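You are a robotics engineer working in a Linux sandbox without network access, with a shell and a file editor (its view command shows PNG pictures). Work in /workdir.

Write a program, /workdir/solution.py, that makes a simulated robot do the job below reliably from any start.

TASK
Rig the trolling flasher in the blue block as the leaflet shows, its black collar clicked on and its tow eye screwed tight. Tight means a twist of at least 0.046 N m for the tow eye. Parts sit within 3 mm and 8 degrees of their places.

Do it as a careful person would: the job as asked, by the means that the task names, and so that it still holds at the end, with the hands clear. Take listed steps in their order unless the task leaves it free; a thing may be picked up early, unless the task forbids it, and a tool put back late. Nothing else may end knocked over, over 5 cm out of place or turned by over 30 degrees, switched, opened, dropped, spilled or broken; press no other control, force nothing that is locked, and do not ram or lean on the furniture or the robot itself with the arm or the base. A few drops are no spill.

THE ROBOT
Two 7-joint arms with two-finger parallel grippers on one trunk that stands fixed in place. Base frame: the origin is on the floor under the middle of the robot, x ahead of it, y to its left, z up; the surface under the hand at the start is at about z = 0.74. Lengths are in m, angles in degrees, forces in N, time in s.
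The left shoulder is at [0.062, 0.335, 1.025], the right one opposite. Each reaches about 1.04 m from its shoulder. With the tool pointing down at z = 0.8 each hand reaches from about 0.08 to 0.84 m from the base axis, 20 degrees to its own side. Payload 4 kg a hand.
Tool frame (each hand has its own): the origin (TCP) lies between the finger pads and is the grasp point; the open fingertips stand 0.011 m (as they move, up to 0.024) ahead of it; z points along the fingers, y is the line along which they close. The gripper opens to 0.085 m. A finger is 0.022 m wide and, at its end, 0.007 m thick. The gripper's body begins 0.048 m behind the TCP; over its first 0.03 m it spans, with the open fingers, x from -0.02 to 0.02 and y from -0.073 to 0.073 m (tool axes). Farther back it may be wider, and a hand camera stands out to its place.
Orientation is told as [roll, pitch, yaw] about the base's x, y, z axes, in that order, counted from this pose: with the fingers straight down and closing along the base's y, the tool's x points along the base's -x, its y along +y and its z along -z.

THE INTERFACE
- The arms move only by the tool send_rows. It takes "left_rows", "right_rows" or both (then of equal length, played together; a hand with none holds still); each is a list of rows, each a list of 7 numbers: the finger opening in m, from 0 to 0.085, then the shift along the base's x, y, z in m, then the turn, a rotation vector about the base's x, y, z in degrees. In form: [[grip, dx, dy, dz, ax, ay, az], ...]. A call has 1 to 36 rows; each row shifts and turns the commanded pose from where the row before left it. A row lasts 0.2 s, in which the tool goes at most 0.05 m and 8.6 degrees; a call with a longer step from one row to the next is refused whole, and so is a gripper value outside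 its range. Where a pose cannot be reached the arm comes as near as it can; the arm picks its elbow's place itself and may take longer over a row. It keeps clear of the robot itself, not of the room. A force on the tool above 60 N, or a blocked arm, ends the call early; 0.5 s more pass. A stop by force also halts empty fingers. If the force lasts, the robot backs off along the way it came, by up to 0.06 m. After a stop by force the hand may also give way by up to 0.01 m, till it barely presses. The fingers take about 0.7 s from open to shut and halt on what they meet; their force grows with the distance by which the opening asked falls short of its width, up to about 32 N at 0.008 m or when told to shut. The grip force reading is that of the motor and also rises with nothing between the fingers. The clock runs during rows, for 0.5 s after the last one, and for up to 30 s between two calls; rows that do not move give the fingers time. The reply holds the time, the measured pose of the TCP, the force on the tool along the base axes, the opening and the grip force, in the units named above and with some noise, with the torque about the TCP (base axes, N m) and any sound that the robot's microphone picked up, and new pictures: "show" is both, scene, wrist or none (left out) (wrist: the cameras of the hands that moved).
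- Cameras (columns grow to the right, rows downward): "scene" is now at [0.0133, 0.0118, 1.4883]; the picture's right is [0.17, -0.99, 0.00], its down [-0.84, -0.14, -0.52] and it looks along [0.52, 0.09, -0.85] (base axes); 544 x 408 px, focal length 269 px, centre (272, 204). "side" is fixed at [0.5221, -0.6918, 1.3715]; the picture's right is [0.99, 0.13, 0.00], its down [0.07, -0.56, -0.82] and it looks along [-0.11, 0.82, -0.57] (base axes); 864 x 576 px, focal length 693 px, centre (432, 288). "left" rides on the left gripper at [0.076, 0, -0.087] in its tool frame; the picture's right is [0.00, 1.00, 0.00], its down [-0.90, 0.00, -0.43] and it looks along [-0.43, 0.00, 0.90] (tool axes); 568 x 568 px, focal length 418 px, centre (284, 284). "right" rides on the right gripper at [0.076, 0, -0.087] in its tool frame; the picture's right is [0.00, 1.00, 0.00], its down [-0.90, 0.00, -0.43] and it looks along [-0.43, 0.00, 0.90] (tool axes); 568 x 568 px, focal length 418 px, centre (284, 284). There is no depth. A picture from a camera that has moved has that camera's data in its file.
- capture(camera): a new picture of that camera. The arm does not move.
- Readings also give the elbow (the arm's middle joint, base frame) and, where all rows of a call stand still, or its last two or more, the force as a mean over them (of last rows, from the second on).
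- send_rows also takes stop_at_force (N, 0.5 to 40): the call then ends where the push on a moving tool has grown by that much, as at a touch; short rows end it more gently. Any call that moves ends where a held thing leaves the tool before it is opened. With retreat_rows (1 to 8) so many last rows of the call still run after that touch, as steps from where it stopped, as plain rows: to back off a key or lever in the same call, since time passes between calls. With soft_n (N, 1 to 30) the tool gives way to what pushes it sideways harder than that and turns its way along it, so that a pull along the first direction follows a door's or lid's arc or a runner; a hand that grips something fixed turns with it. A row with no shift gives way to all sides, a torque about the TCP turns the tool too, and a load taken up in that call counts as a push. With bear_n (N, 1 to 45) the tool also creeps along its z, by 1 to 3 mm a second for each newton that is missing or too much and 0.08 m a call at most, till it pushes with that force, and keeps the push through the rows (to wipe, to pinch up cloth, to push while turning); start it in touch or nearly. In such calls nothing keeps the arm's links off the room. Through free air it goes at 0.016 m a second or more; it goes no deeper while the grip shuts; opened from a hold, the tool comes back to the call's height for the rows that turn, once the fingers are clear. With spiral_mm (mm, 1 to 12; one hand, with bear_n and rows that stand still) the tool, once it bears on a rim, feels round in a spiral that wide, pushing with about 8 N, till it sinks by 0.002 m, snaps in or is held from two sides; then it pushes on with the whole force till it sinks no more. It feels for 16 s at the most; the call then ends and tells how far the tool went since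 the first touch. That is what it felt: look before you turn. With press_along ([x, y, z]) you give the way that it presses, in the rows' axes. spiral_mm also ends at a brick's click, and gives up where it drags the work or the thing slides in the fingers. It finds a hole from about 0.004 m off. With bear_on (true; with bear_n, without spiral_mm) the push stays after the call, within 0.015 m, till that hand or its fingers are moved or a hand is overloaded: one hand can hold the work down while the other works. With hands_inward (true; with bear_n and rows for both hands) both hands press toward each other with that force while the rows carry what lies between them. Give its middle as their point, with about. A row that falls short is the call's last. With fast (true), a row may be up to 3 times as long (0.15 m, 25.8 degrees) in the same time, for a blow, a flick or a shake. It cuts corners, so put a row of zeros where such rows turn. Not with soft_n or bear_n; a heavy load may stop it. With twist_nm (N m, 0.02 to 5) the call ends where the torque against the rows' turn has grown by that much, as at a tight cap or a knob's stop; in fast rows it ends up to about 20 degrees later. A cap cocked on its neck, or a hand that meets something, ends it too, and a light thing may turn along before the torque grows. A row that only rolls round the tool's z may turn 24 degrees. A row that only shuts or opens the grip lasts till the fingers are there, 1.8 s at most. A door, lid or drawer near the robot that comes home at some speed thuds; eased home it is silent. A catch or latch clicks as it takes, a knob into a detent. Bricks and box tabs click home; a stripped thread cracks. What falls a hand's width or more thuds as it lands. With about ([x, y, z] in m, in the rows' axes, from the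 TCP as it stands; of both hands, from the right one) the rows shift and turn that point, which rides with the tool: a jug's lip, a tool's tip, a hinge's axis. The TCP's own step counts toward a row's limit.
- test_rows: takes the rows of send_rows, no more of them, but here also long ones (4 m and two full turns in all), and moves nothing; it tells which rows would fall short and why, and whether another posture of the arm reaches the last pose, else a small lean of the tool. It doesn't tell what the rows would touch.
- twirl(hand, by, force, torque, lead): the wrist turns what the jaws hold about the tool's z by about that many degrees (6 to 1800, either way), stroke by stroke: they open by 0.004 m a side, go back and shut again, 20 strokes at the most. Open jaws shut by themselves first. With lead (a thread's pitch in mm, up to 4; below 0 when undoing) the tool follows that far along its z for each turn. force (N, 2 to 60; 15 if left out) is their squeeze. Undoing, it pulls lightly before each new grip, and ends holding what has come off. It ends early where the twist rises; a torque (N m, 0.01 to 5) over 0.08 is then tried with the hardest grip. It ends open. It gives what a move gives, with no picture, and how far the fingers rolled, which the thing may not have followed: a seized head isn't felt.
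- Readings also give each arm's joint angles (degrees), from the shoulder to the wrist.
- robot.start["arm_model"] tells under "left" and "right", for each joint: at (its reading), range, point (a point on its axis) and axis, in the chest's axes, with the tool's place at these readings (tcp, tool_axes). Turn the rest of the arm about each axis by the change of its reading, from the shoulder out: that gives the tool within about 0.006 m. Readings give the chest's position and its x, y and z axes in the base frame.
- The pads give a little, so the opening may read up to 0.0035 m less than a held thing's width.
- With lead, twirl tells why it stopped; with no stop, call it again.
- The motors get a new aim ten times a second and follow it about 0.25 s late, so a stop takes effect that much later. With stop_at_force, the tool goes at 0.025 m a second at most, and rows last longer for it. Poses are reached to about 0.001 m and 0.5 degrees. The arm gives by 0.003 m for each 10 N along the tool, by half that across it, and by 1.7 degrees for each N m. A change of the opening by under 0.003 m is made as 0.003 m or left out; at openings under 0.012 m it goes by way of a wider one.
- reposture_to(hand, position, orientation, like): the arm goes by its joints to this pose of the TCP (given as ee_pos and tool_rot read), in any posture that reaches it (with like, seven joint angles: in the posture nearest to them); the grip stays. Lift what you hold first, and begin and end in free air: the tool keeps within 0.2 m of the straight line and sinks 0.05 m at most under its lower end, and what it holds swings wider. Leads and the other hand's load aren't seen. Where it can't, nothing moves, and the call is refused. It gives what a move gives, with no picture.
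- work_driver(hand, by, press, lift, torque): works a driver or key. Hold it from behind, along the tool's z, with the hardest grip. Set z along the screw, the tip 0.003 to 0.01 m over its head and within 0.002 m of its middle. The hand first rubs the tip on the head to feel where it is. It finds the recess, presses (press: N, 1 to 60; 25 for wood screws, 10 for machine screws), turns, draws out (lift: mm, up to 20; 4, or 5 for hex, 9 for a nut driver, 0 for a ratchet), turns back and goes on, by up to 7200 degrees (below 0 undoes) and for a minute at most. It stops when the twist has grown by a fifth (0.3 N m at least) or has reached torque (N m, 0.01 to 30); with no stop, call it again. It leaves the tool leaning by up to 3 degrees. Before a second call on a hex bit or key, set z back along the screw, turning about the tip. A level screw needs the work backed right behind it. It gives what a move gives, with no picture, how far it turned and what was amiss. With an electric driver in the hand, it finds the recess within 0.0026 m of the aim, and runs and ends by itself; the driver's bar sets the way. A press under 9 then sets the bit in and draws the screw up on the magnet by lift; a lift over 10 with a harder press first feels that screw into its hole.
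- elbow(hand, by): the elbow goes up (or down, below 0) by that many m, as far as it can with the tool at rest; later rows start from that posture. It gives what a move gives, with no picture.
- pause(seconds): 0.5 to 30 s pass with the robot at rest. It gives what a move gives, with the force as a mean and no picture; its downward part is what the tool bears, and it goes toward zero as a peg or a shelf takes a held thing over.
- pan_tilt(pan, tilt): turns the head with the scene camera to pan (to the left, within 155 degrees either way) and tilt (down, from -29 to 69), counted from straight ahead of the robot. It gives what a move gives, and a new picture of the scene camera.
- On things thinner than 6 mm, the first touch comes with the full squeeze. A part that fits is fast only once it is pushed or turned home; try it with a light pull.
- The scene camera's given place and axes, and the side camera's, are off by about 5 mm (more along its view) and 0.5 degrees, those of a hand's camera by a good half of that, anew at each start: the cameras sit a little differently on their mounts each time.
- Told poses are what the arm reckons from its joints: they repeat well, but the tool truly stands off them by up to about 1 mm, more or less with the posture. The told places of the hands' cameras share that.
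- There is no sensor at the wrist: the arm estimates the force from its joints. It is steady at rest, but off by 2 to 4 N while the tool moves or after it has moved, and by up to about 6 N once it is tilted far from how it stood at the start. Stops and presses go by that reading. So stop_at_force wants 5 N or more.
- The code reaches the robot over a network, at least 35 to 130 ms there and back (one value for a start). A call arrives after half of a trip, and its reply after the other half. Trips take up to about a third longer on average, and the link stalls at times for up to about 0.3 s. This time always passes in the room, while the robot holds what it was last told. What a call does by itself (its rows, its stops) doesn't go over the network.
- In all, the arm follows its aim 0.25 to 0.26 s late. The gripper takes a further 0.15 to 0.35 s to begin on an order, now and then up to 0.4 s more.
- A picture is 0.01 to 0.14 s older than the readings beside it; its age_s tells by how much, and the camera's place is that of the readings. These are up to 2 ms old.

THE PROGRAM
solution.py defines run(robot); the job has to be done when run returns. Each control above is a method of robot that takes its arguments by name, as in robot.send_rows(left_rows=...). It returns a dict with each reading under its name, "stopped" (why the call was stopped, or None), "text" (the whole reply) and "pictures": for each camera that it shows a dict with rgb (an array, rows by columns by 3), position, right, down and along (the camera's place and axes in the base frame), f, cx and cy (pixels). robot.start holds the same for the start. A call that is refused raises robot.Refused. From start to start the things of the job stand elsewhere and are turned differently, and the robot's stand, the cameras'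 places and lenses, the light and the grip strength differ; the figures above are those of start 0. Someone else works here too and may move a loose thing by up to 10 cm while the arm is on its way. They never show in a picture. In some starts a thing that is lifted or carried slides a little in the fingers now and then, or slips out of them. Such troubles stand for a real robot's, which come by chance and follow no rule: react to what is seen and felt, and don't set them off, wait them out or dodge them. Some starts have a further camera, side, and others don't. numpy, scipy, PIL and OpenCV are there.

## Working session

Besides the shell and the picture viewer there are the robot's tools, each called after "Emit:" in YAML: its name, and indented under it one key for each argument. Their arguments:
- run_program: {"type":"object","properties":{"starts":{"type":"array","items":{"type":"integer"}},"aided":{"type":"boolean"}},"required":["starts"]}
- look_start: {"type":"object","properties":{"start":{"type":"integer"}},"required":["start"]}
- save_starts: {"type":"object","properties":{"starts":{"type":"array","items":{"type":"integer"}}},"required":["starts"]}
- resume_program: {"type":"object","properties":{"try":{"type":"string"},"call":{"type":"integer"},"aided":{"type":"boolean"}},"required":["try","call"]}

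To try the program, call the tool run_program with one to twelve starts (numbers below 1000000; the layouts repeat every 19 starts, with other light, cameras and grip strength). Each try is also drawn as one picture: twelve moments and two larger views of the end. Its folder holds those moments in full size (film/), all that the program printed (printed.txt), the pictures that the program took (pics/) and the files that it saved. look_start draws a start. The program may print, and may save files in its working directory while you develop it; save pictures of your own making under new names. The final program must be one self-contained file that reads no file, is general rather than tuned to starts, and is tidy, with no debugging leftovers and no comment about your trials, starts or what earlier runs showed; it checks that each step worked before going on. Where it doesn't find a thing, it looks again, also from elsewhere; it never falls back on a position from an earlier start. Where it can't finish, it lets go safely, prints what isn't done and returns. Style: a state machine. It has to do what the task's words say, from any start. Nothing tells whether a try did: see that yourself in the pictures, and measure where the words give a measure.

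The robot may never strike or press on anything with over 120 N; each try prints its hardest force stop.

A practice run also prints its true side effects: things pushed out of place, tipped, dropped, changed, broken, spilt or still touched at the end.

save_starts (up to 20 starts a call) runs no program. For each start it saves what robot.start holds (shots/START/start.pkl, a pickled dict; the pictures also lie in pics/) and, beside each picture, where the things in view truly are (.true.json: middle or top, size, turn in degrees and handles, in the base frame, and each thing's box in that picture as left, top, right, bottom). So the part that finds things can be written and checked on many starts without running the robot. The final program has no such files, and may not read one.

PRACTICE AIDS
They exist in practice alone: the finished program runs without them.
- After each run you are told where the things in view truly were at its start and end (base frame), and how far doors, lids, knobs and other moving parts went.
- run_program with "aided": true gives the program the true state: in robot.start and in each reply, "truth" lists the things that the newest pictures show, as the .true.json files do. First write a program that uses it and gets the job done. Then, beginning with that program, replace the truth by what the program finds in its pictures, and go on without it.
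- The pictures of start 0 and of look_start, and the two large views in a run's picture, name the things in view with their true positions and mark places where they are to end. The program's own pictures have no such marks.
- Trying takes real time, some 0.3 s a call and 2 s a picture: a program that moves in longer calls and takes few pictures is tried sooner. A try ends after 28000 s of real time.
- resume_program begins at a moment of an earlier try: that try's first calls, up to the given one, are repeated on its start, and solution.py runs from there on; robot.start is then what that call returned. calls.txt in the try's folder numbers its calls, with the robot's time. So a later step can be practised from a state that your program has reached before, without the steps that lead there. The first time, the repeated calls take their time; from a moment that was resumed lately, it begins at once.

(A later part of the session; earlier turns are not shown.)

```bash
cd /workdir && cat src/c_shapes.py src/d_world.py
```

```text
# ---------------------------------------------------------------- shapes (sizes in mm)

def circle(count):
    angles = (np.arange(count) + 0.5) * 2 * np.pi / count
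    return np.c_[np.cos(angles), np.sin(angles), np.zeros(count)]


def ring_edge(radius, z):
    out = circle(int(np.clip(radius / MM * 3, 16, 48)))
    return out * radius + UP * z, np.cross(UP, out), out


class Round:
    """A turned, convex piece: (radius, height) from its foot up, round a bore with chamfered mouths."""

    def __init__(self, outline, bore=0.0, mouths=(0.7, 0.7), place=None):
        self.r, self.z = np.array(outline, float).T * MM
        self.bore, self.mouths, self.place = bore * MM, np.array(mouths) * MM, place or Pose()
        r, z = np.r_[0, self.r, 0], np.r_[self.z[0], self.z, self.z[-1]]
        self.normals = unit(np.c_[np.diff(z), -np.diff(r)])
        self.anchors = np.c_[r[:-1], z[:-1]]
        self.corners = np.concatenate([circle(20) * r + UP * z for r, z in zip(self.r, self.z)])

    def edges(self, eye):
        pieces = []
        for k, (r, z) in enumerate(zip(self.r, self.z)):
            points, tangents, out = ring_edge(r, z)
            below, above = (n[0] * (out @ eye - r) + n[1] * (eye[2] - z) > 0 for n in self.normals[k:k + 2])
            keep = below | above if self.normals[k] @ self.normals[k + 1] < 0.5 else below != above
            pieces.append((points[keep], tangents[keep]))
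        for k, (nr, nz) in enumerate(self.normals[1:-1]):
            cosine = (self.r[k] - nz * (eye[2] - self.z[k]) / max(nr, 1e-6)) / max(np.hypot(*eye[:2]), 1e-6)
            for angle in np.arctan2(eye[1], eye[0]) + np.array([1, -1]) * np.arccos(cosine) if abs(cosine) < 1 else ():
                out = np.array([np.cos(angle), np.sin(angle), 0])
                a, b = (out * self.r[j] + UP * self.z[j] for j in (k, k + 1))
                pieces.append(segment(a, b, int(np.clip(norm(b - a) / (1.5 * MM), 1, 40))))
        if self.bore:
            pieces += [ring_edge(self.bore, z)[:2] for z in (self.z[0] + self.mouths[0], self.z[-1] - self.mouths[1])]
        return stack(pieces)

    def holds(self, points):
        r, z = np.hypot(points[..., 0], points[..., 1]), points[..., 2]
        mouth = np.maximum(0, np.maximum(self.z[0] + self.mouths[0] - z, z - self.z[-1] + self.mouths[1]))
        inner = self.bore + mouth + 0.1 * MM if self.bore else -1
        return (z > self.z[0]) & (z < self.z[-1]) & (r > inner) & (r < np.interp(z, self.z, self.r) - 0.15 * MM)

    def draw(self, mask, pixels):
        patch = fill(np.zeros_like(mask), cv2.convexHull(pixels(self.corners)))
        if self.bore > 3 * MM:
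            ends = [fill(np.zeros_like(mask), pixels(circle(20) * self.bore + UP * z)) for z in self.z[[0, -1]]]
            patch &= ~(ends[0] & ends[1])
        mask |= patch

    def cloud(self):
        points = []
        for z in np.linspace(self.z[0], self.z[-1], int((self.z[-1] - self.z[0]) / (5 * MM)) + 2):
            outer = np.interp(z, self.z, self.r)
            for r in np.arange(outer, 0, -8 * MM):
                points.append(circle(int(r / MM * 1.3) + 3) * r + UP * z)
        return np.concatenate(points)


class Rod(Round):
    """A stretch of the shaft; only its two sides count as edges."""

    def __init__(self, low, high):
        super().__init__([(1.95, low), (1.95, high)])

    def edges(self, eye):
        side, count = unit(np.cross(UP, eye)) * self.r[0], int(np.clip((self.z[1] - self.z[0]) / (2 * MM), 8, 50))
        return stack([segment(way + UP * self.z[0], way + UP * self.z[1], count) for way in (side, -side)])


class Box:
    def __init__(self, low, high, place=None):
        self.low, self.high, self.place = np.array(low) * MM, np.array(high) * MM, place or Pose()
        self.corners = np.array([np.where([i & 1, i & 2, i & 4], self.high, self.low) for i in range(8)])

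    def edges(self, eye):
        pairs = [(self.corners[i], self.corners[i | bit]) for bit in (1, 2, 4) for i in range(8) if not i & bit]
        return stack([segment(a, b, int(np.clip(norm(b - a) / (2.5 * MM), 2, 16))) for a, b in pairs])

    def holds(self, points):
        return np.all((points > self.low + 0.1 * MM) & (points < self.high - 0.1 * MM), axis=-1)

    def draw(self, mask, pixels):
        fill(mask, cv2.convexHull(pixels(self.corners)))

    def cloud(self):
        axes = [np.linspace(a, b, int((b - a) / (6 * MM)) + 2) for a, b in zip(self.low, self.high)]
        grid = np.stack(np.meshgrid(*axes), -1).reshape(-1, 3)
        return grid[~self.holds(grid)]


class Sheet:
    """A thin flat piece, given by its rim."""

    def __init__(self, rim, place=None):
        self.corners, self.place = np.c_[rim, np.zeros(len(rim))] * MM, place or Pose()

    def edges(self, eye):
        pairs = zip(self.corners, np.roll(self.corners, -1, 0))
        return stack([segment(a, b, max(1, round(norm(b - a) / (3 * MM)))) for a, b in pairs])

    def holds(self, points):
        return np.zeros(points.shape[:-1], bool)

    def draw(self, mask, pixels):
        fill(mask, pixels(self.corners))

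    def cloud(self):
        rim = self.edges(None)[0][::2]
        return np.concatenate([rim, (rim + rim.mean(0)) / 2])


def fill(mask, polygon):
    return cv2.fillPoly(mask, [np.round(np.reshape(polygon, (-1, 2)) * 16).astype(np.int32)], 1, shift=4)


class Shape:
    """A thing made of pieces; its z is its axis, counted from its foot."""

    SIGHT_STEPS = np.array([0.5, 1, 1.7, 2.6, 3.8, 5.5, 8, 11, 15, 19, 24, 30, 38, 48]) * MM

    def __init__(self, *pieces):
        self.pieces = pieces
        self.corners = np.concatenate([piece.place(piece.corners) for piece in pieces])
        self.cloud = np.concatenate([piece.place(piece.cloud()) for piece in pieces])
        self.height = self.corners[:, 2].max()
        self.middle = UP * self.height / 2
        self.radius = norm(self.corners - self.middle).max()

    def edges(self, eye):
        """Edge points that can be seen from eye, and their directions."""
        found = []
        for piece in self.pieces:
            points, tangents = piece.edges(piece.place.local(eye))
            found.append((piece.place(points), tangents @ piece.place.R.T))
        points, tangents = stack(found)
        sight = unit(eye - points)
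        line = points[:, None] + self.SIGHT_STEPS[:, None] * sight[:, None]
        hidden = np.any([piece.holds(piece.place.local(line)).any(1) for piece in self.pieces], axis=0)
        keep = ~hidden & (abs((sight * tangents).sum(1)) < 0.995)
        return points[keep], tangents[keep]

    def draw(self, view, pose, mask=None, corner=(0, 0)):
        mask = np.zeros(view.size[::-1], np.uint8) if mask is None else mask
        for piece in self.pieces:
            frame = pose @ piece.place
            piece.draw(mask, lambda points: (view.project(frame(points)) - corner).astype(np.float32))
        return mask

    def raised(self, height):
        """Its pieces, moved up along its axis."""
        pieces = [copy.copy(piece) for piece in self.pieces]
        for piece in pieces:
            piece.place = piece.place.shifted(UP * height)
        return pieces

    def resting(self, R, xy, floor):
        """The pose with these axes whose middle is over xy and that touches the floor."""
        return Pose(at_height(xy - R @ self.middle, floor - (self.corners @ R[2]).min()), R)


def star_rim():
    arc = np.radians(np.linspace(-40.9, 40.9, 15))
    side = np.c_[91.3 - 61 * np.cos(arc), 61 * np.sin(arc)]
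    return np.concatenate([side @ spin(angle)[:2, :2].T for angle in (0, 90, 180, 270)])


def leaf_rim():
    z = np.linspace(0, 80, 17)
    half = np.sqrt(59.4 ** 2 - (z - 40) ** 2) - 43.9
    return np.r_[np.c_[half, z], np.c_[-half, z][-2:0:-1]]


ON_EDGE = turn([np.pi / 2, 0, 0])
BORE = 2.35
BEAD = Shape(Round([(4.4, 0), (5.9, 1.5), (6.5, 3.8), (6.5, 6.2), (5.9, 8.5), (4.4, 10)], BORE))
KEEL = Shape(Round([(7, 0), (9, 2.2), (9, 13.8), (7, 16)], BORE))
BUSH = Shape(Round([(12.5, 0), (13, 0.5), (13, 7.2), (12.2, 8)], BORE, (0.7, 0)),
             Round([(7.2, 8), (7.2, 17), (6.3, 18)], BORE, (0, 0.7)))
COLLAR = Shape(Round([(12.4, 0), (13, 0.6), (13, 6.9), (12.4, 7.5)], 7.5, (0.5, 0.5)))
CARRIER = Shape(Round([(7.5, 0), (7.5, 33.3), (6.8, 34)], BORE),
                *[Box((7, -3.35, 0), (35.5, 3.35, 21), Pose(R=spin(angle))) for angle in (0, 90, 180, 270)])
TUBE = Shape(Round([(5, 0), (5.5, 0.5), (5.5, 50.3), (5, 50.8)], BORE))
HOOD = Shape(Round([(31, 0), (31, 8.3), (30.3, 9)], BORE, (0.7, 0)), Round([(7.8, 9), (7.8, 18.3), (7.1, 19)], BORE, (0, 0.7)))
CONE = Shape(Round([(9.5, 0), (10, 0.5), (10, 6), (5.5, 15)], BORE))
EYE = Shape(Round([(6, 0), (6.4, 2.5), (6.4, 9.5), (3.5, 11.8)]),
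            Round([(5.7, -1), (6.4, -0.4), (6.4, 0.4), (5.7, 1)], 4.4, (0, 0), Pose([0, 0, 17 * MM], ON_EDGE)))
STAR = Shape(Sheet(star_rim(), Pose(UP * 0.6 * MM)), Sheet(circle(32)[:, :2] * 22.3, Pose(UP * 1.2 * MM)))
LEAF = Shape(Sheet(leaf_rim(), Pose(R=ON_EDGE)))
SHAFT = Shape(Box((-5.7, -2, 0), (5.7, 2, 22)), Round([(5, 22), (5, 25)]), Rod(25, 223))
BLOCK = Shape(Box((-50, -35, 0), (50, 35, 22)))
SLOT = Shape(Sheet([(-6.1, -2.8), (6.1, -2.8), (6.1, 2.8), (-6.1, 2.8)]))


def hand_boxes(opening):
    """The hand as boxes in the tool frame: pads, fingers, links, body, camera and wrist."""
    face, tip = opening / 2 / MM, fingertip(opening) / MM
    sided = [((-11, face, tip - 37.5), (11, face + 6.5, tip)),
             ((-8, face + 6, tip - 22), (8, face + 13, tip - 2)),
             ((-14, face + 1, tip - 50), (14, face + 20, tip - 22)),
             ((-20, min(face, 8), -62), (20, face / 2 + 46, tip - 47))]
    boxes = sided + [((a[0], -b[1], a[2]), (b[0], -a[1], b[2])) for a, b in sided]
    boxes += [((-20, -73, -105), (20, 73, -52)), ((-38, -42, -150), (38, 42, -100)), ((-56, -20, -123), (-34, 20, -84)),
              ((60, -18, -118), (99, 18, -83)), ((30, -48, -172), (84, 48, -135)), ((-46, -46, -260), (46, 46, -150)),
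              ((-75, -75, -385), (75, 75, -260))]
    return np.array(boxes) * MM


def finger_mask(view):
    """The pixels of a hand's picture that its own fingers cover."""
    mask = np.zeros(view.size[::-1], np.uint8)
    for low, high in hand_boxes(view.opening)[:9]:
        fill(mask, cv2.convexHull(view.project(view.tool(Box(low / MM, high / MM).corners)).astype(np.float32)))
    return cv2.dilate(mask, np.ones((5, 5), np.uint8))


# ---------------------------------------------------------------- fitting shapes to pictures

def seen_edges(shape, pose, view):
    points, tangents = shape.edges(pose.local(view.camera.p))
    uv, normals = view.outline(pose(points), tangents @ pose.R.T)
    keep = view.contains(uv, 6)
    pixel = np.round(uv[keep]).astype(int)
    keep[keep] = view.covered[pixel[:, 1], pixel[:, 0]] == 0
    return points[keep], uv[keep], normals[keep]


def fit(shape, pose, views, shift, tilt, reaches=(6, 4, 3, 2, 2), prior=None, pivot=None):
    """Fits a shape's edges to pictures; shift (m) and tilt (degrees) say how far it may be off the prior.

    Gives the pose and the share of its edges that were found.
    """
    prior = prior or pose
    pivot = shape.middle if pivot is None else pivot
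    sigma = np.r_[np.broadcast_to(shift, 3), np.radians(np.broadcast_to(tilt, 3))]
    base = Pose(prior(pivot), prior.R)
    x = np.r_[pose(pivot) - base.p, rotvec(pose.R @ prior.R.T)]
    share = 0.0

    def placed(x):
        return base.nudged(x) @ Pose(-pivot)

    for reach in reaches:
        marks = []
        for view in views:
            points, uv, normals = seen_edges(shape, placed(x), view)
            if len(points) > 3:
                offset, strength = view.nearest_edges(uv, normals, reach)
                marks.append((view, points, uv + normals * offset[:, None], normals, strength))
        if not marks:
            return pose, 0.0

        def misses(x):
            now = placed(x)
            return np.concatenate([((view.project(now(points)) - target) * normals).sum(1)
                                   for view, points, target, normals, _ in marks])

        strength = np.concatenate([mark[4] for mark in marks])
        for _ in range(2):
            weight = np.clip(strength / 0.04, 0, 1) / np.sqrt(1 + (3 * misses(x) / reach) ** 2) / 1.2
            x = refine(lambda x: misses(x) * weight, x, sigma, 1)
        share = np.mean(np.clip(strength / 0.025, 0, 1) * np.exp(-0.5 * (misses(x) / 0.9) ** 2))
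    return placed(x), share


def best_move(shape, pose, views, moves, pivot=None):
    """Tries a grid spanned by two small moves (shift and turn), and gives the pose with the most contrast at its edges."""
    pivot = shape.middle if pivot is None else pivot

    def moved(u):
        return Pose(pose(pivot), pose.R).nudged(np.asarray(u) @ moves) @ Pose(-pivot)

    seen = []
    for view in views:
        points, uv, normals = seen_edges(shape, pose, view)
        if len(points) > 5:
            flow = np.stack([view.project(moved(u)(points)) - view.project(moved(-u)(points)) for u in np.eye(2)], 1) / 2
            seen.append((view, uv, normals, flow))
    if not seen:
        return pose
    count = int(np.clip(max(norm(flow).max() for *_, flow in seen), 3, 45))
    grid = np.mgrid[-count:count + 1, -count:count + 1].reshape(2, -1).T / count
    grid = grid[norm(grid) <= 1]
    merit = 0
    for view, uv, normals, flow in seen:
        spots = uv[:, None] + grid @ flow
        g = norm(sample(view.img, spots + normals[:, None]) - sample(view.img, spots - normals[:, None]))
        merit = merit + np.sqrt(np.minimum(g, 0.15)).mean(0)
    return moved(grid[(merit * (1 - 0.08 * norm(grid) ** 2)).argmax()])


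def shifts(*ways):
    return np.c_[ways, np.zeros((len(ways), 3))]


LEVEL = np.eye(3)[:2]


# ---------------------------------------------------------------- the kit and the bench

TABLE_Z, BOARD_Z = 0.74, 0.758
WALLS = np.array([0.42, 0.57])  # how far behind and left of the board's middle the arms may go
THREAD_TILT = 52


class Kind:
    """A sort of part. It is gripped where it is width wide, at height hold; the pads reach dip below that.

    On the shaft it takes up rise. Let go with a lean under rock, it falls on its foot; knocked over, it leans by lying.
    """

    def __init__(self, name, shape, colour, width, hold, dip, rise=None, spins=range(0, 360, 15), tilt=THREAD_TILT,
                 rock=24, lying=90):
        self.name, self.shape, self.colour, self.spins, self.tilt = name, shape, colour, spins, tilt
        self.width, self.hold, self.dip = width * MM, hold * MM, dip * MM
        self.rise = shape.height if rise is None else rise * MM
        self.rock, self.lying = rock, lying
        self.reversible = shape in (BEAD, KEEL, COLLAR, TUBE)


KINDS = {kind.name: kind for kind in [
    Kind("block", BLOCK, "blue", 70, 11, 0),
    Kind("shaft", SHAFT, "grey", 4, 46, 11, spins=(0, 180), tilt=58),
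    Kind("keel weight", KEEL, "grey", 18, 8, 7),
    Kind("green bead", BEAD, "green", 13, 5, 4.3),
    Kind("red bead", BEAD, "red", 13, 5, 4.3),
    Kind("star bush", BUSH, "white", 26, 4.5, 3.7, rise=8.2, rock=40, lying=121),
    Kind("disc star", STAR, "grey", 61, 0.6, 6, spins=(0, 90, 180, 270)),
    Kind("collar", COLLAR, "black", 26, 4.2, 3.2, rise=8.2, rock=42),
    Kind("leaf carrier", CARRIER, "orange", 15, 28, 6, rock=40),
    Kind("core tube", TUBE, "white", 11, 12, 9, rock=6),
    Kind("leaf", LEAF, "grey", 1.2, 70, 8, rise=0, spins=(0,), tilt=-8),
    Kind("leaf hood", HOOD, "orange", 15.6, 14.5, 4.6, rise=13, rock=42),
    Kind("nose cone", CONE, "grey", 20, 3.6, 2.9, rock=34, lying=116),
    Kind("tow eye", EYE, "brass", 12.8, 7, 4, tilt=0)]}


class Thing:
    def __init__(self, kind, pose):
        self.kind, self.shape, self.pose = kind, kind.shape, pose
        self.rigged, self.slot = False, None

    @property
    def middle(self):
        return self.pose(self.shape.middle)

    @property
    def stands(self):
        return self.shape is SHAFT or lean(self.pose.axis) < 42

    @property
    def cloud(self):
        return self.pose(self.shape.cloud)

    def ends(self):
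        """Its pose, and the one with the other end up if that is all the same."""
        reverse = Pose(UP * self.shape.height, np.diag([1.0, -1.0, -1.0]))
        return [self.pose, self.pose @ reverse][:1 + self.kind.reversible]


def box_gaps(boxes, points):
    """Least distance from points to boxes; below zero inside."""
    if not len(points):
        return 1.0
    q = np.maximum(boxes[:, None, 0] - points, points - boxes[:, None, 1])
    return (norm(np.maximum(q, 0)) + np.minimum(q.max(2), 0)).min()


def box_corners(boxes):
    choice = np.array([[i & 1, i & 2, i & 4] for i in range(8)]) > 0
    return np.where(choice, boxes[:, None, 1], boxes[:, None, 0]).reshape(-1, 3)


class Bench:
    """The board on the table, with the things on them and what holds these."""

    def __init__(self, board, half):
        self.board, self.half = board, np.array(half)
        self.things, self.fixtures = [], [np.zeros((0, 3))]
        self.rim = board(Sheet(np.array([[-1, -1], [1, -1], [1, 1], [-1, 1]]) * self.half / MM).edges(None)[0])

    def inset(self, points):
        """How far inside the board's edge points lie."""
        return (self.half - abs(self.board.local(points)[..., :2])).min(-1)

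    def floor(self, points):
        return np.where(self.inset(points) > 0, BOARD_Z, TABLE_Z)

    def rim_near(self, thing):
        """The board's edge, where it rises above a thing's foot."""
        return self.rim if self.floor(thing.middle) < BOARD_Z else self.rim[:0]

    def cloud(self, *but):
        return np.concatenate([thing.cloud for thing in self.things if thing not in but] + self.fixtures)

    def room(self, tool, boxes, cloud):
        """The gap between a hand and the nearest point of a cloud, up to 50 mm."""
        corners = tool(box_corners(boxes))
        near = np.all((cloud > corners.min(0) - 0.05) & (cloud < corners.max(0) + 0.05), axis=1)
        return min(0.05, box_gaps(boxes, tool.local(cloud[near])))

    def headroom(self, tool, boxes):
        """The gap between a hand and the board or table."""
        corners = tool(box_corners(boxes))
        return min((corners[:, 2] - self.floor(corners)).min(), self.room(tool, boxes, self.rim))


def pinch_point(width, dip, tilt, x=None):
    """The point between the pads that the lowest corner of a tilted hand passes by dip; x may set it to one side."""
    sine, cosine = np.sin(np.radians(tilt)), np.cos(np.radians(tilt))
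    if x is None:
        x = -max(0.0, PAD_HALF - dip / (abs(sine) + cosine)) * np.clip(tilt / 25, -1, 1)
    back = (dip - PAD_HALF * abs(sine) - x * sine) / cosine
    return np.array([x, 0, fingertip(width) - back])


def upright_tilt(axis):
    """The tilt of the hand that stands up an axis given in the tool frame."""
    return np.degrees(np.arctan2(axis[0], -axis[2]))


def pinching(point, R, pinch):
    """The tool pose with axes R that has its pinch point at point."""
    return Pose(point - R @ pinch, R)


def blend(a, b, share):
    return Pose(a.p + share * (b.p - a.p), turn(share * rotvec(b.R @ a.R.T)) @ a.R)


def spread(poses, step=0.015):
    """Poses at small steps along a path."""
    dense = []
    for a, b in zip(poses, poses[1:]):
        count = int(max(norm(b.p - a.p), 0.15 * norm(rotvec(b.R @ a.R.T))) / step) + 1
        dense += [blend(a, b, k / count) for k in range(count)]
    return dense + [poses[-1]]
```

```bash
cd /workdir && cat src/e2_survey.py src/e_motion.py src/f_grasp.py
```

```text
# ---------------------------------------------------------------- finding things

BOARD = Shape(Box((-150, -380, -18), (150, 380, 0)))


def tints(rgb):
    """Log ratios of red to green and of green to blue, and log brightness."""
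    r, g, b = np.moveaxis(np.log(np.asarray(rgb, np.float32) + 6), -1, 0)
    return np.stack([r - g, g - b, (r + g + b) / 3], -1)


def fixed_view(picture):
    return View(picture, Pose(picture["position"], np.array([picture[axis] for axis in ("right", "down", "along")]).T))


def find_board(view):
    """Roughly where the board lies: the patch of its size that is warmest against what is round it."""
    cell = 0.005
    x, y = np.mgrid[0:1.1:cell, -0.9:0.9:cell]
    uv = view.project(np.dstack([x, y, np.full_like(x, BOARD_Z)]))
    tint = tints(sample(view.rgb, uv))
    warmth = tint[..., 0] + tint[..., 1]
    seen = view.contains(uv)
    warmth = np.clip(warmth - np.median(warmth[seen]), -0.25, 0.35) * seen
    size = tuple(np.round(BOARD.corners.max(0)[1::-1] * 2 / cell).astype(int))
    wider = (size[0] + 12, size[1] + 12)
    best = (-np.inf, None)
    for yaw in range(-20, 21, 2):
        to_grid = cv2.getRotationMatrix2D((x.shape[1] / 2, x.shape[0] / 2), yaw, 1)
        turned = cv2.warpAffine(warmth, to_grid, x.shape[::-1], flags=cv2.WARP_INVERSE_MAP)
        merit = 2 * cv2.boxFilter(turned, -1, size, normalize=False) - cv2.boxFilter(turned, -1, wider, normalize=False)
        row, column = np.unravel_index(merit.argmax(), merit.shape)
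        if merit.max() > best[0]:
            column, row = to_grid @ [column, row, 1]
            best = merit.max(), Pose([x[0, 0] + row * cell, y[0, 0] + column * cell, BOARD_Z], spin(yaw))
    return best[1]


# ---------------------------------------------------------------- moving about

PARKED = np.array([0.0, 0, 0, 52, 0, 95, 0])


def joint_line(a, b, step):
    return np.linspace(a, b, int(abs(b - a).max() / step) + 2)[1:]


class Mover:
    """Takes the hands from place to place, clear of the things on the bench and of the walls round it.

    Long ways are made by the joints, short ones by rows.
    """

    def __init__(self, robot):
        self.robot = robot
        self.arms = [Arm(robot, "right"), Arm(robot, "left")]
        self.bench = None

    def hull(self, arm):
        """Boxes round a hand and what it holds."""
        boxes = hand_boxes(arm.opening if arm.load else max(arm.grip, arm.opening))
        if arm.load and arm.load.shape is SHAFT:
            line = arm.held(UP * np.linspace(0, SHAFT.height, 24)[:, None])
            return np.concatenate([boxes, np.stack([line - 6 * MM, line + 6 * MM], 1)])
        if arm.load:
            corners = arm.held(arm.load.shape.corners)
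            return np.concatenate([boxes, [[corners.min(0), corners.max(0)]]])
        return boxes

    def roomy(self, arm, track):
        """Whether the forearm and hand keep off the walls, the robot and what stands tall, along a joint path."""
        if track is None:
            return False
        cloud = self.bench.cloud(arm.load)
        tall = cloud[cloud[:, 2] > 0.92][::3]
        posts = np.array([[0, 0], *[each.chain.shoulder[:2] for each in self.arms]])
        here = arm.chain.forward(arm.joints)[1][3:, :2].max(0)
        walls = np.maximum(self.bench.board.p[:2] + WALLS, here + 0.02)
        for q in track[::-2]:
            tool, points, _ = arm.chain.forward(q)
            forearm, fist = np.linspace(points[3], points[5], 6), np.linspace(points[5], tool.p, 5)
            limb = np.concatenate([forearm, fist])
            if np.any(limb[:, :2] > walls) or points[3, 2] < arm.chain.shoulder[2] + 0.07:
                return False
            if norm(limb[:, :2]).min() < 0.16 or norm(fist[:, None, :2] - posts).min() < 0.15:
                return False
            if len(tall) and norm(forearm[:, None] - tall).min() < 0.075:
                return False
        return True

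    def postures(self, arm, poses):
        """Postures at the first of some poses, from which the arm can go through the others."""
        path = spread(poses)
        return (q for q in arm.chain.postures(poses[0]) if self.roomy(arm, arm.chain.follow(q, path)))

    def reaches(self, arm, *poses):
        return next(self.postures(arm, poses), None) is not None

    def clear(self, arm, poses, margin):
        boxes, cloud = self.hull(arm), self.bench.cloud(arm.load)
        return all(min(self.bench.room(pose, boxes, cloud), self.bench.headroom(pose, boxes)) > margin for pose in poses)

    def free_above(self, arm, pose):
        """The lowest pose over a given one that has free air all round, as far as the arm reaches."""
        for _ in range(30):
            higher = pose.shifted(UP * 0.01)
            if self.clear(arm, [pose], 0.028) or norm(arm.chain.wrist(higher)) > 0.722:
                break
            pose = higher
        return pose

    def passable(self, arm, stops):
        """Whether the arm can go by its joints from stop to stop."""
        if any(q is None for q in stops):
            return False
        track = np.concatenate([joint_line(a, b, 2.5) for a, b in zip(stops, stops[1:])])
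        if not self.roomy(arm, track) or not all(arm.chain.within(q) for q in stops[1:]):
            return False
        tools = [arm.chain.forward(q)[0] for q in track]
        ends = np.array([arm.chain.forward(stops[0])[0].p, tools[-1].p])
        return all(self.clear(arm, [tool], min(0.025, norm(ends - tool.p).min() / 4)) for tool in tools[::-1])

    def joint_route(self, arm, goal):
        """The stops of the lowest way by the joints that touches nothing, or None."""
        start = arm.joints
        routes = [[start, goal]]
        for height in (0.9, 0.98, 1.05, 1.11, 1.17):
            a, b = arm.chain.lifted(start, height), arm.chain.lifted(goal, height)
            routes += [[start, a, goal], [start, b, goal], [start, a, b, goal]]
        routes += [[start, a, PARKED, b, goal], [start, PARKED, goal]]
        return next((stops for stops in routes if self.passable(arm, stops)), None)

    def ride(self, arm, stops, goal):
        """Goes along a route in hops that keep the tool near a straight line."""
        hops = [q for a, b in zip(stops, stops[1:]) if abs(b - a).max() > 1 for q in arm.chain.hops(a, b)]
        poses = [arm.chain.forward(q)[0] for q in hops[:-1]] + [goal]
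        for pose, q in zip(poses, hops):
            if not arm.reposture(pose, q):
                half = (arm.joints + q) / 2
                if not (arm.reposture(arm.chain.forward(half)[0], half) and arm.reposture(pose, q)):
                    return False
        return True

    def glance(self, arm, *steps):
        """A picture from the first of some nearby places that the hand can get to, else from where it is."""
        for step in steps:
            path = spread([arm.aim, arm.aim.shifted(step)])
            if norm(arm.chain.wrist(path[-1])) < 0.722 and self.roomy(arm, arm.chain.follow(arm.joints, path)):
                if self.clear(arm, path[-1:], 0.004):
                    return arm.look(path[-1], step=0.015)
        return arm.look()

    def sweep(self):
        """Pictures from above along the whole board, taken with the right hand."""
        arm, board, views = self.arms[0], self.bench.board, []
        arm.grip = OPEN
        for k, y in enumerate(np.linspace(-0.5, 0.34, 8)):
            target, eye = board([0.01, y, 0]), board([0.06 if k % 2 == 0 else -0.06, y, 0.42])
            while True:
                along = unit(target - eye)
                right = unit(np.cross(along, board.R[:, 1]))
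                pose = Pose(eye, np.c_[right, np.cross(along, right), along]) @ arm.mount.inverse()
                if norm(arm.chain.wrist(pose)) < 0.705:
                    break
                eye = eye - 0.01 * unit(arm.chain.wrist(pose) * [1, 1, 0])
            self.travel(arm, pose)
            views.append(arm.look())
        return views

    def leave(self, arm):
        """Rises into free air."""
        risen = self.free_above(arm, arm.aim)
        if risen is not arm.aim:
            arm.move(risen, step=0.02)

    def travel(self, arm, goal, then=()):
        """Brings a hand to a goal, in a posture from which it can go on through the poses of then."""
        for other in self.arms:
            if other is not arm:
                self.park(other)
        if norm(goal.p - arm.aim.p) < 0.2 and norm(rotvec(goal.R @ arm.aim.R.T)) < 0.6:
            if self.clear(arm, spread([arm.aim, goal])[1:], 0.005):
                if self.roomy(arm, arm.chain.follow(arm.joints, spread([arm.aim, goal, *then]))) and arm.move(goal):
                    return
        self.leave(arm)
        entry = self.free_above(arm, goal)
        for q in self.postures(arm, [entry, goal, *then]):
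            stops = self.joint_route(arm, q)
            if stops and self.ride(arm, stops, entry) and (entry is goal or arm.move(goal, step=0.02)):
                return
        raise Trouble("the %s arm finds no way" % arm.name)

    def park(self, arm):
        """Folds an arm up out of the way."""
        if abs(arm.joints - PARKED)[[1, 3, 5]].max() < 8 and norm(arm.pose.p - arm.chain.forward(PARKED)[0].p) < 0.03:
            return
        self.leave(arm)
        stops = self.joint_route(arm, PARKED)
        if not (stops and self.ride(arm, stops, arm.chain.forward(PARKED)[0])):
            raise Trouble("the %s arm cannot make way" % arm.name)


# ---------------------------------------------------------------- ways to take a part

TILTS = np.arange(-38, 63, 4.0)  # at which the hand can work close over the board


def spread_for(width):
    """The opening with which the fingers go round a part."""
    return min(OPEN, width + 0.012)


def landing(kind, held, width):
    """How best to let a held part go over a level floor: its cost, the tool's pose and whether the part will stand."""
    leans = np.array([lean(hand(0, tilt) @ held.axis) for tilt in TILTS])
    stands = leans.min() < kind.rock
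    misses = leans if stands else abs(leans - kind.lying)
    corners, options = box_corners(hand_boxes(spread_for(width))), []
    for tilt, miss in zip(TILTS, misses):
        if miss < (kind.rock if stands else misses.min() + 10):
            pose = kind.shape.resting(hand(0, tilt) @ held.R, np.zeros(3), 0.0) @ held.inverse()
            drop = max(0.0, -pose(corners)[:, 2].min())
            options.append((drop / MM + 4 * (miss / kind.rock) ** 2, pose.shifted(UP * (drop + 0.3 * MM)), stands))
    return min(options, key=lambda option: option[0])


class Grasp:
    """A way to take a thing: the hand's axes and a spot in the thing's frame, and the point between the pads for it.

    With a final one the thing can go straight to its place; else it is set down first.
    """

    def __init__(self, pose, axes, spot, pinch, width, cost=0.0, final=True):
        self.pose, self.spot, self.width, self.cost, self.final = pose, spot, width, cost, final
        self.tool, self.pinch = pinching(spot, axes, pinch), pinch


def standing_grasps(part):
    """Ways to take a part that stands."""
    kind, spot = part.kind, UP * part.kind.hold
    for angle in kind.spins:
        axes = hand(angle, kind.tilt)
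        tilt = hand_angles(part.pose.R @ axes)[1] if kind.shape is SHAFT else kind.tilt
        yield Grasp(part.pose, axes, spot, pinch_point(kind.width, kind.dip, tilt), kind.width)
        for tilt, x in ((0, 0), (0, 7), (0, -7), (25, -6)) if kind.shape not in (SHAFT, LEAF, STAR) else ():
            pinch = pinch_point(kind.width, kind.dip, tilt, x * MM)
            yield Grasp(part.pose, hand(angle, tilt), spot, pinch, kind.width, 14 + abs(x) / 7, False)


def lying_grasps(part, floor):
    """Ways to take a part that has fallen over, across its axis or by its ends."""
    kind = part.kind
    for pose in part.ends():
        toward = azimuth(pose.axis)
        ways = [(az, UP * kind.hold, kind.width) for az in toward + np.arange(0, 360, 180 if lean(pose.axis) < 160 else 30)]
        if kind.reversible:
            ways.append((toward + 90, kind.shape.middle, kind.shape.height))
        for az, spot, width in ways:
            dip = min(pose(spot)[2] - floor - 0.7 * MM, 10 * MM)
            for tilt in (58, 52, 40, 28, 16, 8, 0, -8, -16, -24, -31, -38):
                for x in (-7, -3.5, 0, 3.5, 7):
                    pinch = pinch_point(width, dip, tilt, x * MM)
                    cover = fingertip(width) - pinch[2]
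                    if cover < 2.5 * MM:
                        continue
                    grasp = Grasp(pose, pose.R.T @ hand(az, tilt), spot, pinch, width, max(0, 4 * MM - cover) / MM + abs(x) / 14)
                    held = grasp.tool.inverse()
                    on_shaft = upright_tilt(held.axis)
                    threads = kind.shape in (BEAD, KEEL, TUBE, CONE) and (50 < on_shaft < 67 or -39 < on_shaft < -30)
                    if threads and abs(held.axis[1]) < 0.1:
                        grasp.cost += 2 * (on_shaft < 0)
                    else:
                        cost, _, stands = landing(kind, held, width)
                        grasp.cost, grasp.final = grasp.cost + cost + (6 if stands else 20), False
                    yield grasp
```

```bash
cd /workdir && cat src/g_job.py
```

```text
# ---------------------------------------------------------------- the job

ORDER = ["shaft", "keel weight", "green bead", "star bush", "disc star", "collar", "red bead", "leaf carrier", "core tube",
         "leaf", "leaf", "leaf", "leaf", "leaf hood", "red bead", "nose cone", "green bead", "tow eye"]
TAB_DEPTH = 18.5 * MM
LEAF_SEAT = np.array([22, 0, 3]) * MM


class Rigger(Mover):
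    """The job as a state machine: each state does one thing, checks it, and returns the next state."""

    def __init__(self, robot):
        super().__init__(robot)
        self.rig = []
        self.part = self.grasp = self.arm = None
        self.block = self.shaft = None

    # ------------------------------------------------------------ choosing and taking

    def next_part(self):
        if len(self.rig) == len(ORDER):
            return None
        kind = KINDS[ORDER[len(self.rig)]]
        loose = [thing for thing in self.bench.things if thing.kind is kind and not thing.rigged]
        self.part = min(loose, key=lambda thing: (not thing.stands, -self.bench.floor(thing.middle), thing.middle[1]))
        return self.approach

    def strain(self, arm, pose):
        """How awkward a pose is for an arm."""
        wrist = arm.chain.wrist(pose)
        az, tilt = hand_angles(pose.R)
        askew = abs(wrap(az - azimuth(wrist)))
        straight = max(0, 30 - askew) / 10 * (tilt > 40)
        return (max(0, askew - 70) / (20 if tilt > 25 else 50) + straight + max(0, norm(wrist) - 0.63) / 0.02
                + max(0, 0.36 - norm(wrist)) / 0.02 + max(0, 0.2 - (wrist + arm.chain.shoulder)[0]) / 0.03)

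    def choose_grasp(self):
        """The arm and the grasp for the part."""
        part, bench = self.part, self.bench
        cloud, options = np.concatenate([bench.cloud(part), bench.rim_near(part)]), []
        for grasp in standing_grasps(part) if part.stands else lying_grasps(part, bench.floor(part.middle)):
            pose, boxes = grasp.pose @ grasp.tool, hand_boxes(spread_for(grasp.width))
            if bench.headroom(pose, boxes) < -0.5 * MM:
                continue
            gap = min(bench.room(pose.shifted(UP * z), boxes, cloud) for z in (0, 0.012, 0.025, 0.045, 0.07))
            if gap > 1.5 * MM:
                cost = grasp.cost + max(0, 0.012 - gap) / 0.002 + max(0, 0.004 - gap) / 0.0005
                options += [(cost + self.strain(arm, pose) + 0.5 * (arm is not self.arm), arm, grasp) for arm in self.arms]
        for _, arm, grasp in sorted(options, key=lambda option: option[0]):
            pose = grasp.pose @ grasp.tool
            if self.reaches(arm, pose.shifted(UP * 0.08), pose) and (not grasp.final or self.can_rig(arm)):
                return arm, grasp
        raise Trouble("no way to take the %s" % part.kind.name)

    def can_rig(self, arm):
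        """The tow eye and the leaves need an arm that reaches the shaft from straight above."""
        if self.part.shape not in (EYE, LEAF):
            return True
        return norm(arm.chain.wrist(Pose(self.shaft.pose(UP * (SHAFT.height + 0.04)), hand(0, 0)))) < 0.715

    def approach(self):
        """Goes over the part and measures it closely."""
        part, kind = self.part, self.part.kind
        self.arm, self.grasp = arm, grasp = self.choose_grasp()
        part.pose = grasp.pose
        pose = part.pose @ grasp.tool
        arm.grip = OPEN
        above = max(0.02, part.cloud[:, 2].max() - part.pose(grasp.spot)[2] + 0.012)
        for rise in above + np.arange(0, 0.12, 0.015):
            looks = [pose.shifted(UP * (rise + z) + side * pose.R[:, 1]) for z, side in ((0.03, 0.028), (0.01, -0.02))]
            if self.clear(arm, [*looks, pose.shifted(UP * (rise + 0.01))], 0.005):
                break
        self.travel(arm, looks[0], [looks[1], pose])
        views = [arm.look(), arm.look(looks[1])]
        prior = part.pose
        found = best_move(part.shape, prior, views, shifts(*LEVEL * 0.006))
        tilt = [1, 1, 4] if lean(prior.axis) < 8 else [4, 4, 8]
        part.pose, share = fit(part.shape, found, views, [0.003, 0.003, 0.001], tilt, pivot=grasp.spot)
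        if kind.shape is SHAFT:
            part.pose = pinching(part.pose(grasp.spot), swing(prior.axis, part.pose.axis) @ prior.R, grasp.spot)
        note("located", part, prior, share, views)
        return self.take

    def take(self):
        arm, part, grasp = self.arm, self.part, self.grasp
        pose = part.pose @ grasp.tool
        arm.grip = spread_for(grasp.width)
        arm.move(Pose(at_height(pose.p, arm.aim.p[2]), pose.R), rest=2)
        arm.settle(pose.shifted(UP * 0.016), grasp.pinch, rise=6 * MM)
        if not arm.slide(UP * (pose.p - arm.pose.p), step=0.003, stop_at_force=10) and arm.pose.p[2] > pose.p[2] + 2.5 * MM:
            raise Trouble("the fingers met something beside the %s" % part.kind.name)
        arm.set_grip(0.0, rest=3)
        log(arm, "shut", pose)
        if not max(-0.004, -grasp.width / 2) < arm.opening - grasp.width < 0.003:
            raise Trouble("the %s is not between the fingers" % part.kind.name)
        arm.load, arm.held, arm.width = part, arm.pose.inverse() @ part.pose, arm.opening
        view = arm.look(arm.aim.shifted(UP * 0.01), arm.aim.shifted(UP * 0.045), step=0.012)
        self.check_hold([view])
        if not grasp.final:
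            return self.set_down
        return {"shaft": self.stand_shaft, "leaf": self.slot_leaf, "tow eye": self.screw_eye}.get(part.kind.name, self.thread)

    def check_hold(self, views):
        """Measures how the part sits between the fingers."""
        arm, part, spot = self.arm, self.part, self.grasp.spot
        views = [view.in_hand() for view in views]
        prior = arm.held.shifted([0, -arm.held(spot)[1], 0])
        if part.shape in (SHAFT, LEAF):
            arm.held = prior
            note("held", Thing(part.kind, arm.held), prior, 0, views)
            return
        arm.held, share = fit(part.shape, prior, views, [0.001, 0.0003, 0.001], [1, 3, 1], reaches=(5, 3, 2, 2), pivot=spot)
        note("held", Thing(part.kind, arm.held), prior, share, views)

    def let_go(self, pose):
        """Opens the fingers on the part where it now stands."""
        arm = self.arm
        arm.load, self.part.pose = None, pose
        arm.set_grip(spread_for(arm.width), rest=3)

    def free_spots(self):
        """Bare places on the board, with the distance to the nearest thing."""
        grid = np.mgrid[-1:1.01:0.1, -1:1.01:0.05].reshape(2, -1).T * (self.bench.half - 0.035)
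        spots, cloud = self.bench.board(np.c_[grid, np.zeros(len(grid))]), self.bench.cloud(self.part)
        gaps = np.array([norm(cloud[:, :2] - spot[:2]).min() for spot in spots]) - self.part.shape.radius
        return [(spot, gap) for spot, gap in zip(spots, gaps) if gap > 0.02]

    def set_down(self):
        """Puts a part on a bare spot: upright if the hand can turn it so, else on its side."""
        arm, part = self.arm, self.part
        boxes, cloud = hand_boxes(spread_for(arm.width)), self.bench.cloud(part)
        _, over_origin, stands = landing(part.kind, arm.held, arm.width)
        options = []
        for spot, gap in self.free_spots():
            for az in azimuth(spot - arm.chain.shoulder) + np.array([0, 50, -50]):
                pose = Pose(at_height(spot, BOARD_Z), spin(az)) @ over_origin
                cost = self.strain(arm, pose) + max(0, 0.06 - gap) / 0.008 + abs(spot[1] - self.bench.board.p[1]) / 0.15
                options.append((cost + max(0, 0.06 - self.bench.inset(spot)) / 0.02, pose))
        for _, pose in sorted(options, key=lambda option: option[0])[:200]:
            if min(self.bench.room(pose.shifted(UP * z), boxes, cloud) for z in (0, 0.03, 0.06)) > 0.012:
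                if self.reaches(arm, pose.shifted(UP * 0.08), pose):
                    break
        else:
            raise Trouble("no room to set the %s down" % part.kind.name)
        self.travel(arm, pose.shifted(UP * 0.03), [pose])
        arm.move(pose.shifted(UP * 0.008), step=0.01)
        arm.slide(-UP * 0.012, step=0.001, stop_at_force=6)
        log(arm, "set down", pose)
        landed = arm.pose @ arm.held
        axes = swing(landed.axis, UP) @ landed.R if stands else landed.R
        self.let_go(part.shape.resting(axes, landed(part.shape.middle), BOARD_Z))
        arm.slide(UP * (part.shape.height + 0.02), step=0.012)
        return self.approach

    # ------------------------------------------------------------ the shaft

    def stand_shaft(self):
        arm, block = self.arm, self.block
        mouth = block.pose @ Pose(UP * BLOCK.height)
        options = [mouth @ Pose(R=spin(angle)) @ arm.held.inverse() for angle in (0, 180)]
        goal = min(options, key=lambda pose: self.strain(arm, pose) + 99 * (not self.reaches(arm, pose.shifted(UP * 0.04), pose)))
        self.travel(arm, goal.shifted(UP * 0.025), [goal.shifted(-UP * TAB_DEPTH)])
        view = arm.look(goal.shifted(UP * 0.012), step=0.01)
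        prior = block.pose
        block.pose, share = fit(BLOCK, best_move(BLOCK, prior, [view], shifts(*LEVEL * 0.004)), [view], [0.003, 0.003, 0.0005], [0.1, 0.1, 2])
        note("block", block, prior, share, [view])
        goal = block.pose @ prior.inverse() @ goal
        arm.settle(goal.shifted(UP * 0.004), arm.held.p)
        log(arm, "settled", goal)
        arm.slide(-UP * (TAB_DEPTH + 0.008), step=0.0015, stop_at_force=8)
        log(arm, "in", goal)
        seat = block.pose @ Pose(UP * (BLOCK.height - TAB_DEPTH))
        self.let_go(seat)
        self.shaft = self.part
        return self.draw_back

    def measure_shaft(self, views):
        """Measures the shaft's lean from the sides of its bare upper stretch."""
        height, last = self.stack_height(), self.rig[-1]
        pieces = [Rod(max(height / MM + 1, 150), SHAFT.height / MM - 0.5)]
        if SHAFT.height - height < 0.04:
            pieces += last.shape.raised(height - last.kind.rise)
        bare = Shape(*pieces)
        upright = Pose(self.shaft.pose.p, self.block.pose.R)
        pivot = UP * TAB_DEPTH / 2
        found = best_move(bare, upright, views, np.c_[np.zeros((2, 3)), LEVEL * np.radians(2.6)], pivot)
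        pose, share = fit(bare, found, views, 0.0001, [1.5, 1.5, 0.01], reaches=(2, 2), pivot=pivot)
        note("shaft", Thing(Kind("rod", bare, "", 0, 223, 0), pose), upright, share, views)
        self.shaft.pose = Pose(upright.p, pose.R)

    def stack_height(self):
        """Where on the shaft the next part comes to rest."""
        return 25 * MM + sum(thing.kind.rise for thing in self.rig[1:])

    # ------------------------------------------------------------ parts that go on the shaft

    def on_shaft(self, height, az):
        """The tool pose that has the held part's foot at a height on the shaft, with the camera side toward az."""
        held, shaft = self.arm.held, self.shaft.pose
        axis = -UP if self.part.shape is EYE else held.axis
        R = hand(az, upright_tilt(axis))
        return pinching(shaft(UP * height), swing(R @ axis, shaft.axis) @ R, held.p)

    def looks_at_tip(self, az):
        """Two poses from which the camera sees the shaft's tip beside the held part."""
        over = self.on_shaft(SHAFT.height + 0.014, az)
        back = -np.sign(hand_angles(over.R)[1] - 5) * heading(az)
        reach = max(0.045, norm(self.part.shape.corners[:, :2]).max() + 0.02)
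        if back @ heading(az) > 0:
            reach = 0.015
        return [over.shifted(reach * back + way * heading(az + 90)) for way in (0.045, -0.045)]

    def choose_side(self):
        arm, seat = self.arm, self.stack_height()
        cloud, boxes = self.bench.cloud(self.part, *self.rig), hand_boxes(spread_for(arm.width))
        sides = np.arange(-180, 180, 10.0)
        if self.part.shape in (STAR, CARRIER):
            twist = (self.on_shaft(seat, 0) @ arm.held).yaw
            sides = self.block.pose.yaw - twist + np.arange(0, 360, 90)
        options = []
        for az in sides:
            low, looks = self.on_shaft(seat, az), self.looks_at_tip(az)
            away = low.shifted(self.way_out(low) + UP * 0.02)
            gap = min(self.bench.room(pose, boxes, cloud) for pose in (low, away))
            if gap > 3 * MM:
                cost = self.strain(arm, low) + max(self.strain(arm, pose) for pose in looks) + max(0, 0.02 - gap) / 0.003
                options.append((cost, az, (looks[0].shifted(UP * 0.02), *looks, self.on_shaft(SHAFT.height, az), low, away)))
        for _, az, poses in sorted(options, key=lambda option: option[0]):
            if self.reaches(arm, *poses):
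                return az, poses[1:]
        raise Trouble("no way to the shaft")

    def way_out(self, pose):
        """The level step that takes open fingers off the shaft."""
        return -0.06 * unit(pose.axis * [1, 1, 0])

    def thread(self):
        arm, part, kind = self.arm, self.part, self.part.kind
        top, seat = SHAFT.height, self.stack_height()
        az, poses = self.choose_side()
        self.travel(arm, poses[0], poses[1:])
        views = [arm.look(), arm.look(poses[1])]
        self.measure_shaft(views)
        self.check_hold(views)
        arm.move(self.on_shaft(top + 0.014, az), step=0.02)
        arm.settle(self.on_shaft(top + 0.004, az), arm.held.p)
        log(arm, "settled", self.on_shaft(top + 0.004, az))
        down = -self.shaft.pose.axis
        entry = min(0.014, top - seat - 0.001)
        arm.slide(down * (0.004 + entry), step=0.0015, stop_at_force=8)
        log(arm, "entered", self.on_shaft(top - entry, az))
        note("entered", Thing(kind, arm.pose @ arm.held), None, 0, [arm.look()])
        if top - entry - seat > 0.016:
            arm.slide(down * (top - entry - seat - 0.015), step=0.005, stop_at_force=10)
        log(arm, "near seat", self.on_shaft(seat, az))
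        height = self.shaft.pose.local(arm.pose(arm.held.p))[2]
        arm.slide(down * (height - seat + 0.006), step=0.0012, stop_at_force=7)
        log(arm, "seat", self.on_shaft(seat, az))
        if part.shape is COLLAR:
            arm.slide(down * 0.015, step=0.0012, stop_at_force=35)
            log(arm, "pressed", self.on_shaft(seat, az))
        self.let_go(Pose(self.shaft.pose(UP * seat), (arm.pose @ arm.held).R))
        return self.draw_back

    def draw_back(self):
        arm, part = self.arm, self.part
        lifted = arm.aim.shifted(UP * 0.015)
        arm.move(lifted, step=0.008)
        view = arm.look(lifted.shifted(self.way_out(lifted) + UP * 0.01), step=0.02)
        prior = part.pose
        found, share = fit(part.shape, prior, [view], [0.0005, 0.0005, 0.002], [1, 1, 4])
        note("rigged", Thing(part.kind, found), prior, share, [view])
        part.rigged = True
        self.rig.append(part)
        return self.next_part

    # ------------------------------------------------------------ the leaves

    def rigged(self, shape):
        return [thing for thing in self.rig if thing.shape is shape]

    def leaf_seat(self, slot, turned=0.0):
        return self.rigged(CARRIER)[0].pose @ Pose(R=spin(90 * slot + turned)) @ Pose(LEAF_SEAT)

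    def place_rotor(self, pose):
        self.rigged(CARRIER)[0].pose = pose
        for leaf in self.rigged(LEAF):
            leaf.pose = self.leaf_seat(leaf.slot)

    def measure_rotor(self, views):
        carrier = self.rigged(CARRIER)[0]
        pose, share = fit(CARRIER, carrier.pose, views, [0.002, 0.002, 0.0005], [1, 1, 5], pivot=UP * 0.021)
        note("rotor", Thing(carrier.kind, pose), carrier.pose, share, views)
        self.place_rotor(pose)

    def over_slot(self, slot, turned=0.0):
        """The tool poses in which the held leaf is brought to a slot, the last with the leaf in its seat."""
        seat = self.leaf_seat(slot, turned)
        goal = seat @ self.arm.held.inverse()
        return [goal.shifted(UP * 0.03 + seat.R @ [0.015, 0.02, 0]), goal.shifted(UP * 0.028), goal]

    def slot_leaf(self):
        arm, part = self.arm, self.part
        empty = set(range(4)) - {leaf.slot for leaf in self.rigged(LEAF)}
        within_reach = [slot for slot in empty if self.reaches(arm, *self.over_slot(slot))]
        if not within_reach:
            raise Trouble("no slot for the leaf is within reach")
        slot = min(within_reach, key=lambda slot: self.strain(arm, self.over_slot(slot)[1]))
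        poses = self.over_slot(slot)
        self.travel(arm, poses[0], poses[1:])
        self.measure_rotor([arm.look(), arm.look(poses[1])])
        goal, up = self.over_slot(slot)[-1], self.leaf_seat(slot).axis
        arm.settle(goal.shifted(up * 0.022), arm.held.p, rise=6 * MM)
        log(arm, "settled", goal)
        note("over", Thing(part.kind, arm.pose @ arm.held), None, 0, [arm.look()])
        arm.slide(-up * 0.026, step=0.0012, stop_at_force=6)
        log(arm, "in", goal)
        part.slot = slot
        self.turn_rotor(empty - {slot})
        self.let_go(self.leaf_seat(slot))
        arm.slide(UP * 0.025, step=0.008)
        view = self.glance(arm, part.pose.R @ [0.012, 0.03, 0], part.pose.R @ [0.012, -0.03, 0])
        found, share = fit(LEAF, part.pose, [view], 0.001, 3)
        note("rigged", Thing(part.kind, found), part.pose, share, [view])
        part.rigged = True
        self.rig.append(part)
        return self.next_part

    def turn_rotor(self, empty):
        """Turns the carrier by the leaf in the fingers: to bring an empty slot near, at last to square it with the block."""
        arm, carrier = self.arm, self.rigged(CARRIER)[0]
        askew = wrap(carrier.pose.yaw - self.block.pose.yaw, 90)
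        options = []
        for angle in np.arange(-90, 91, 15 if empty else 90) - askew:
            strain = min([self.strain(arm, self.over_slot(slot, angle)[1]) for slot in empty], default=0)
            options.append((max(0, strain - 1.5) + abs(angle) / 90, angle))
        start = carrier.pose.inverse() @ arm.aim.shifted(UP * 1.5 * MM)
        for _, angle in sorted(options):
            arc = [carrier.pose @ Pose(R=spin(each)) @ start for each in np.linspace(0, angle, int(abs(angle) / 4) + 2)]
            if self.roomy(arm, arm.chain.follow(arm.joints, arc + spread([arc[-1], arc[-1].shifted(UP * 0.04)]))):
                if abs(angle) > 2:
                    arm.move(*arc, rest=1)
                    log(arm, "turned %.0f" % angle)
                    self.place_rotor(carrier.pose @ Pose(R=spin(angle)))
                return

    # ------------------------------------------------------------ the tow eye

    def screw_eye(self):
        arm, part = self.arm, self.part
        top = SHAFT.height
        az = azimuth(self.shaft.pose.p - arm.chain.shoulder)
        over = self.on_shaft(top + 0.015, az)
        looks = [over.shifted(-0.01 * heading(az) + way * heading(az + 90)) for way in (0.04, -0.04)]
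        self.travel(arm, looks[0], [looks[1], self.on_shaft(top - 0.012, az)])
        views = [arm.look(), arm.look(looks[1])]
        self.measure_shaft(views)
        self.check_hold(views)
        arm.move(self.on_shaft(top + 0.014, az), step=0.02)
        arm.settle(self.on_shaft(top + 0.004, az), arm.held.p)
        log(arm, "settled", self.on_shaft(top, az))
        arm.slide(-self.shaft.pose.axis * 0.014, step=0.001, stop_at_force=6)
        log(arm, "on tip", self.on_shaft(top, az))
        note("ontip", Thing(part.kind, arm.pose @ arm.held), None, 0, [arm.look()])
        return self.tighten

    def tighten(self):
        return None
```

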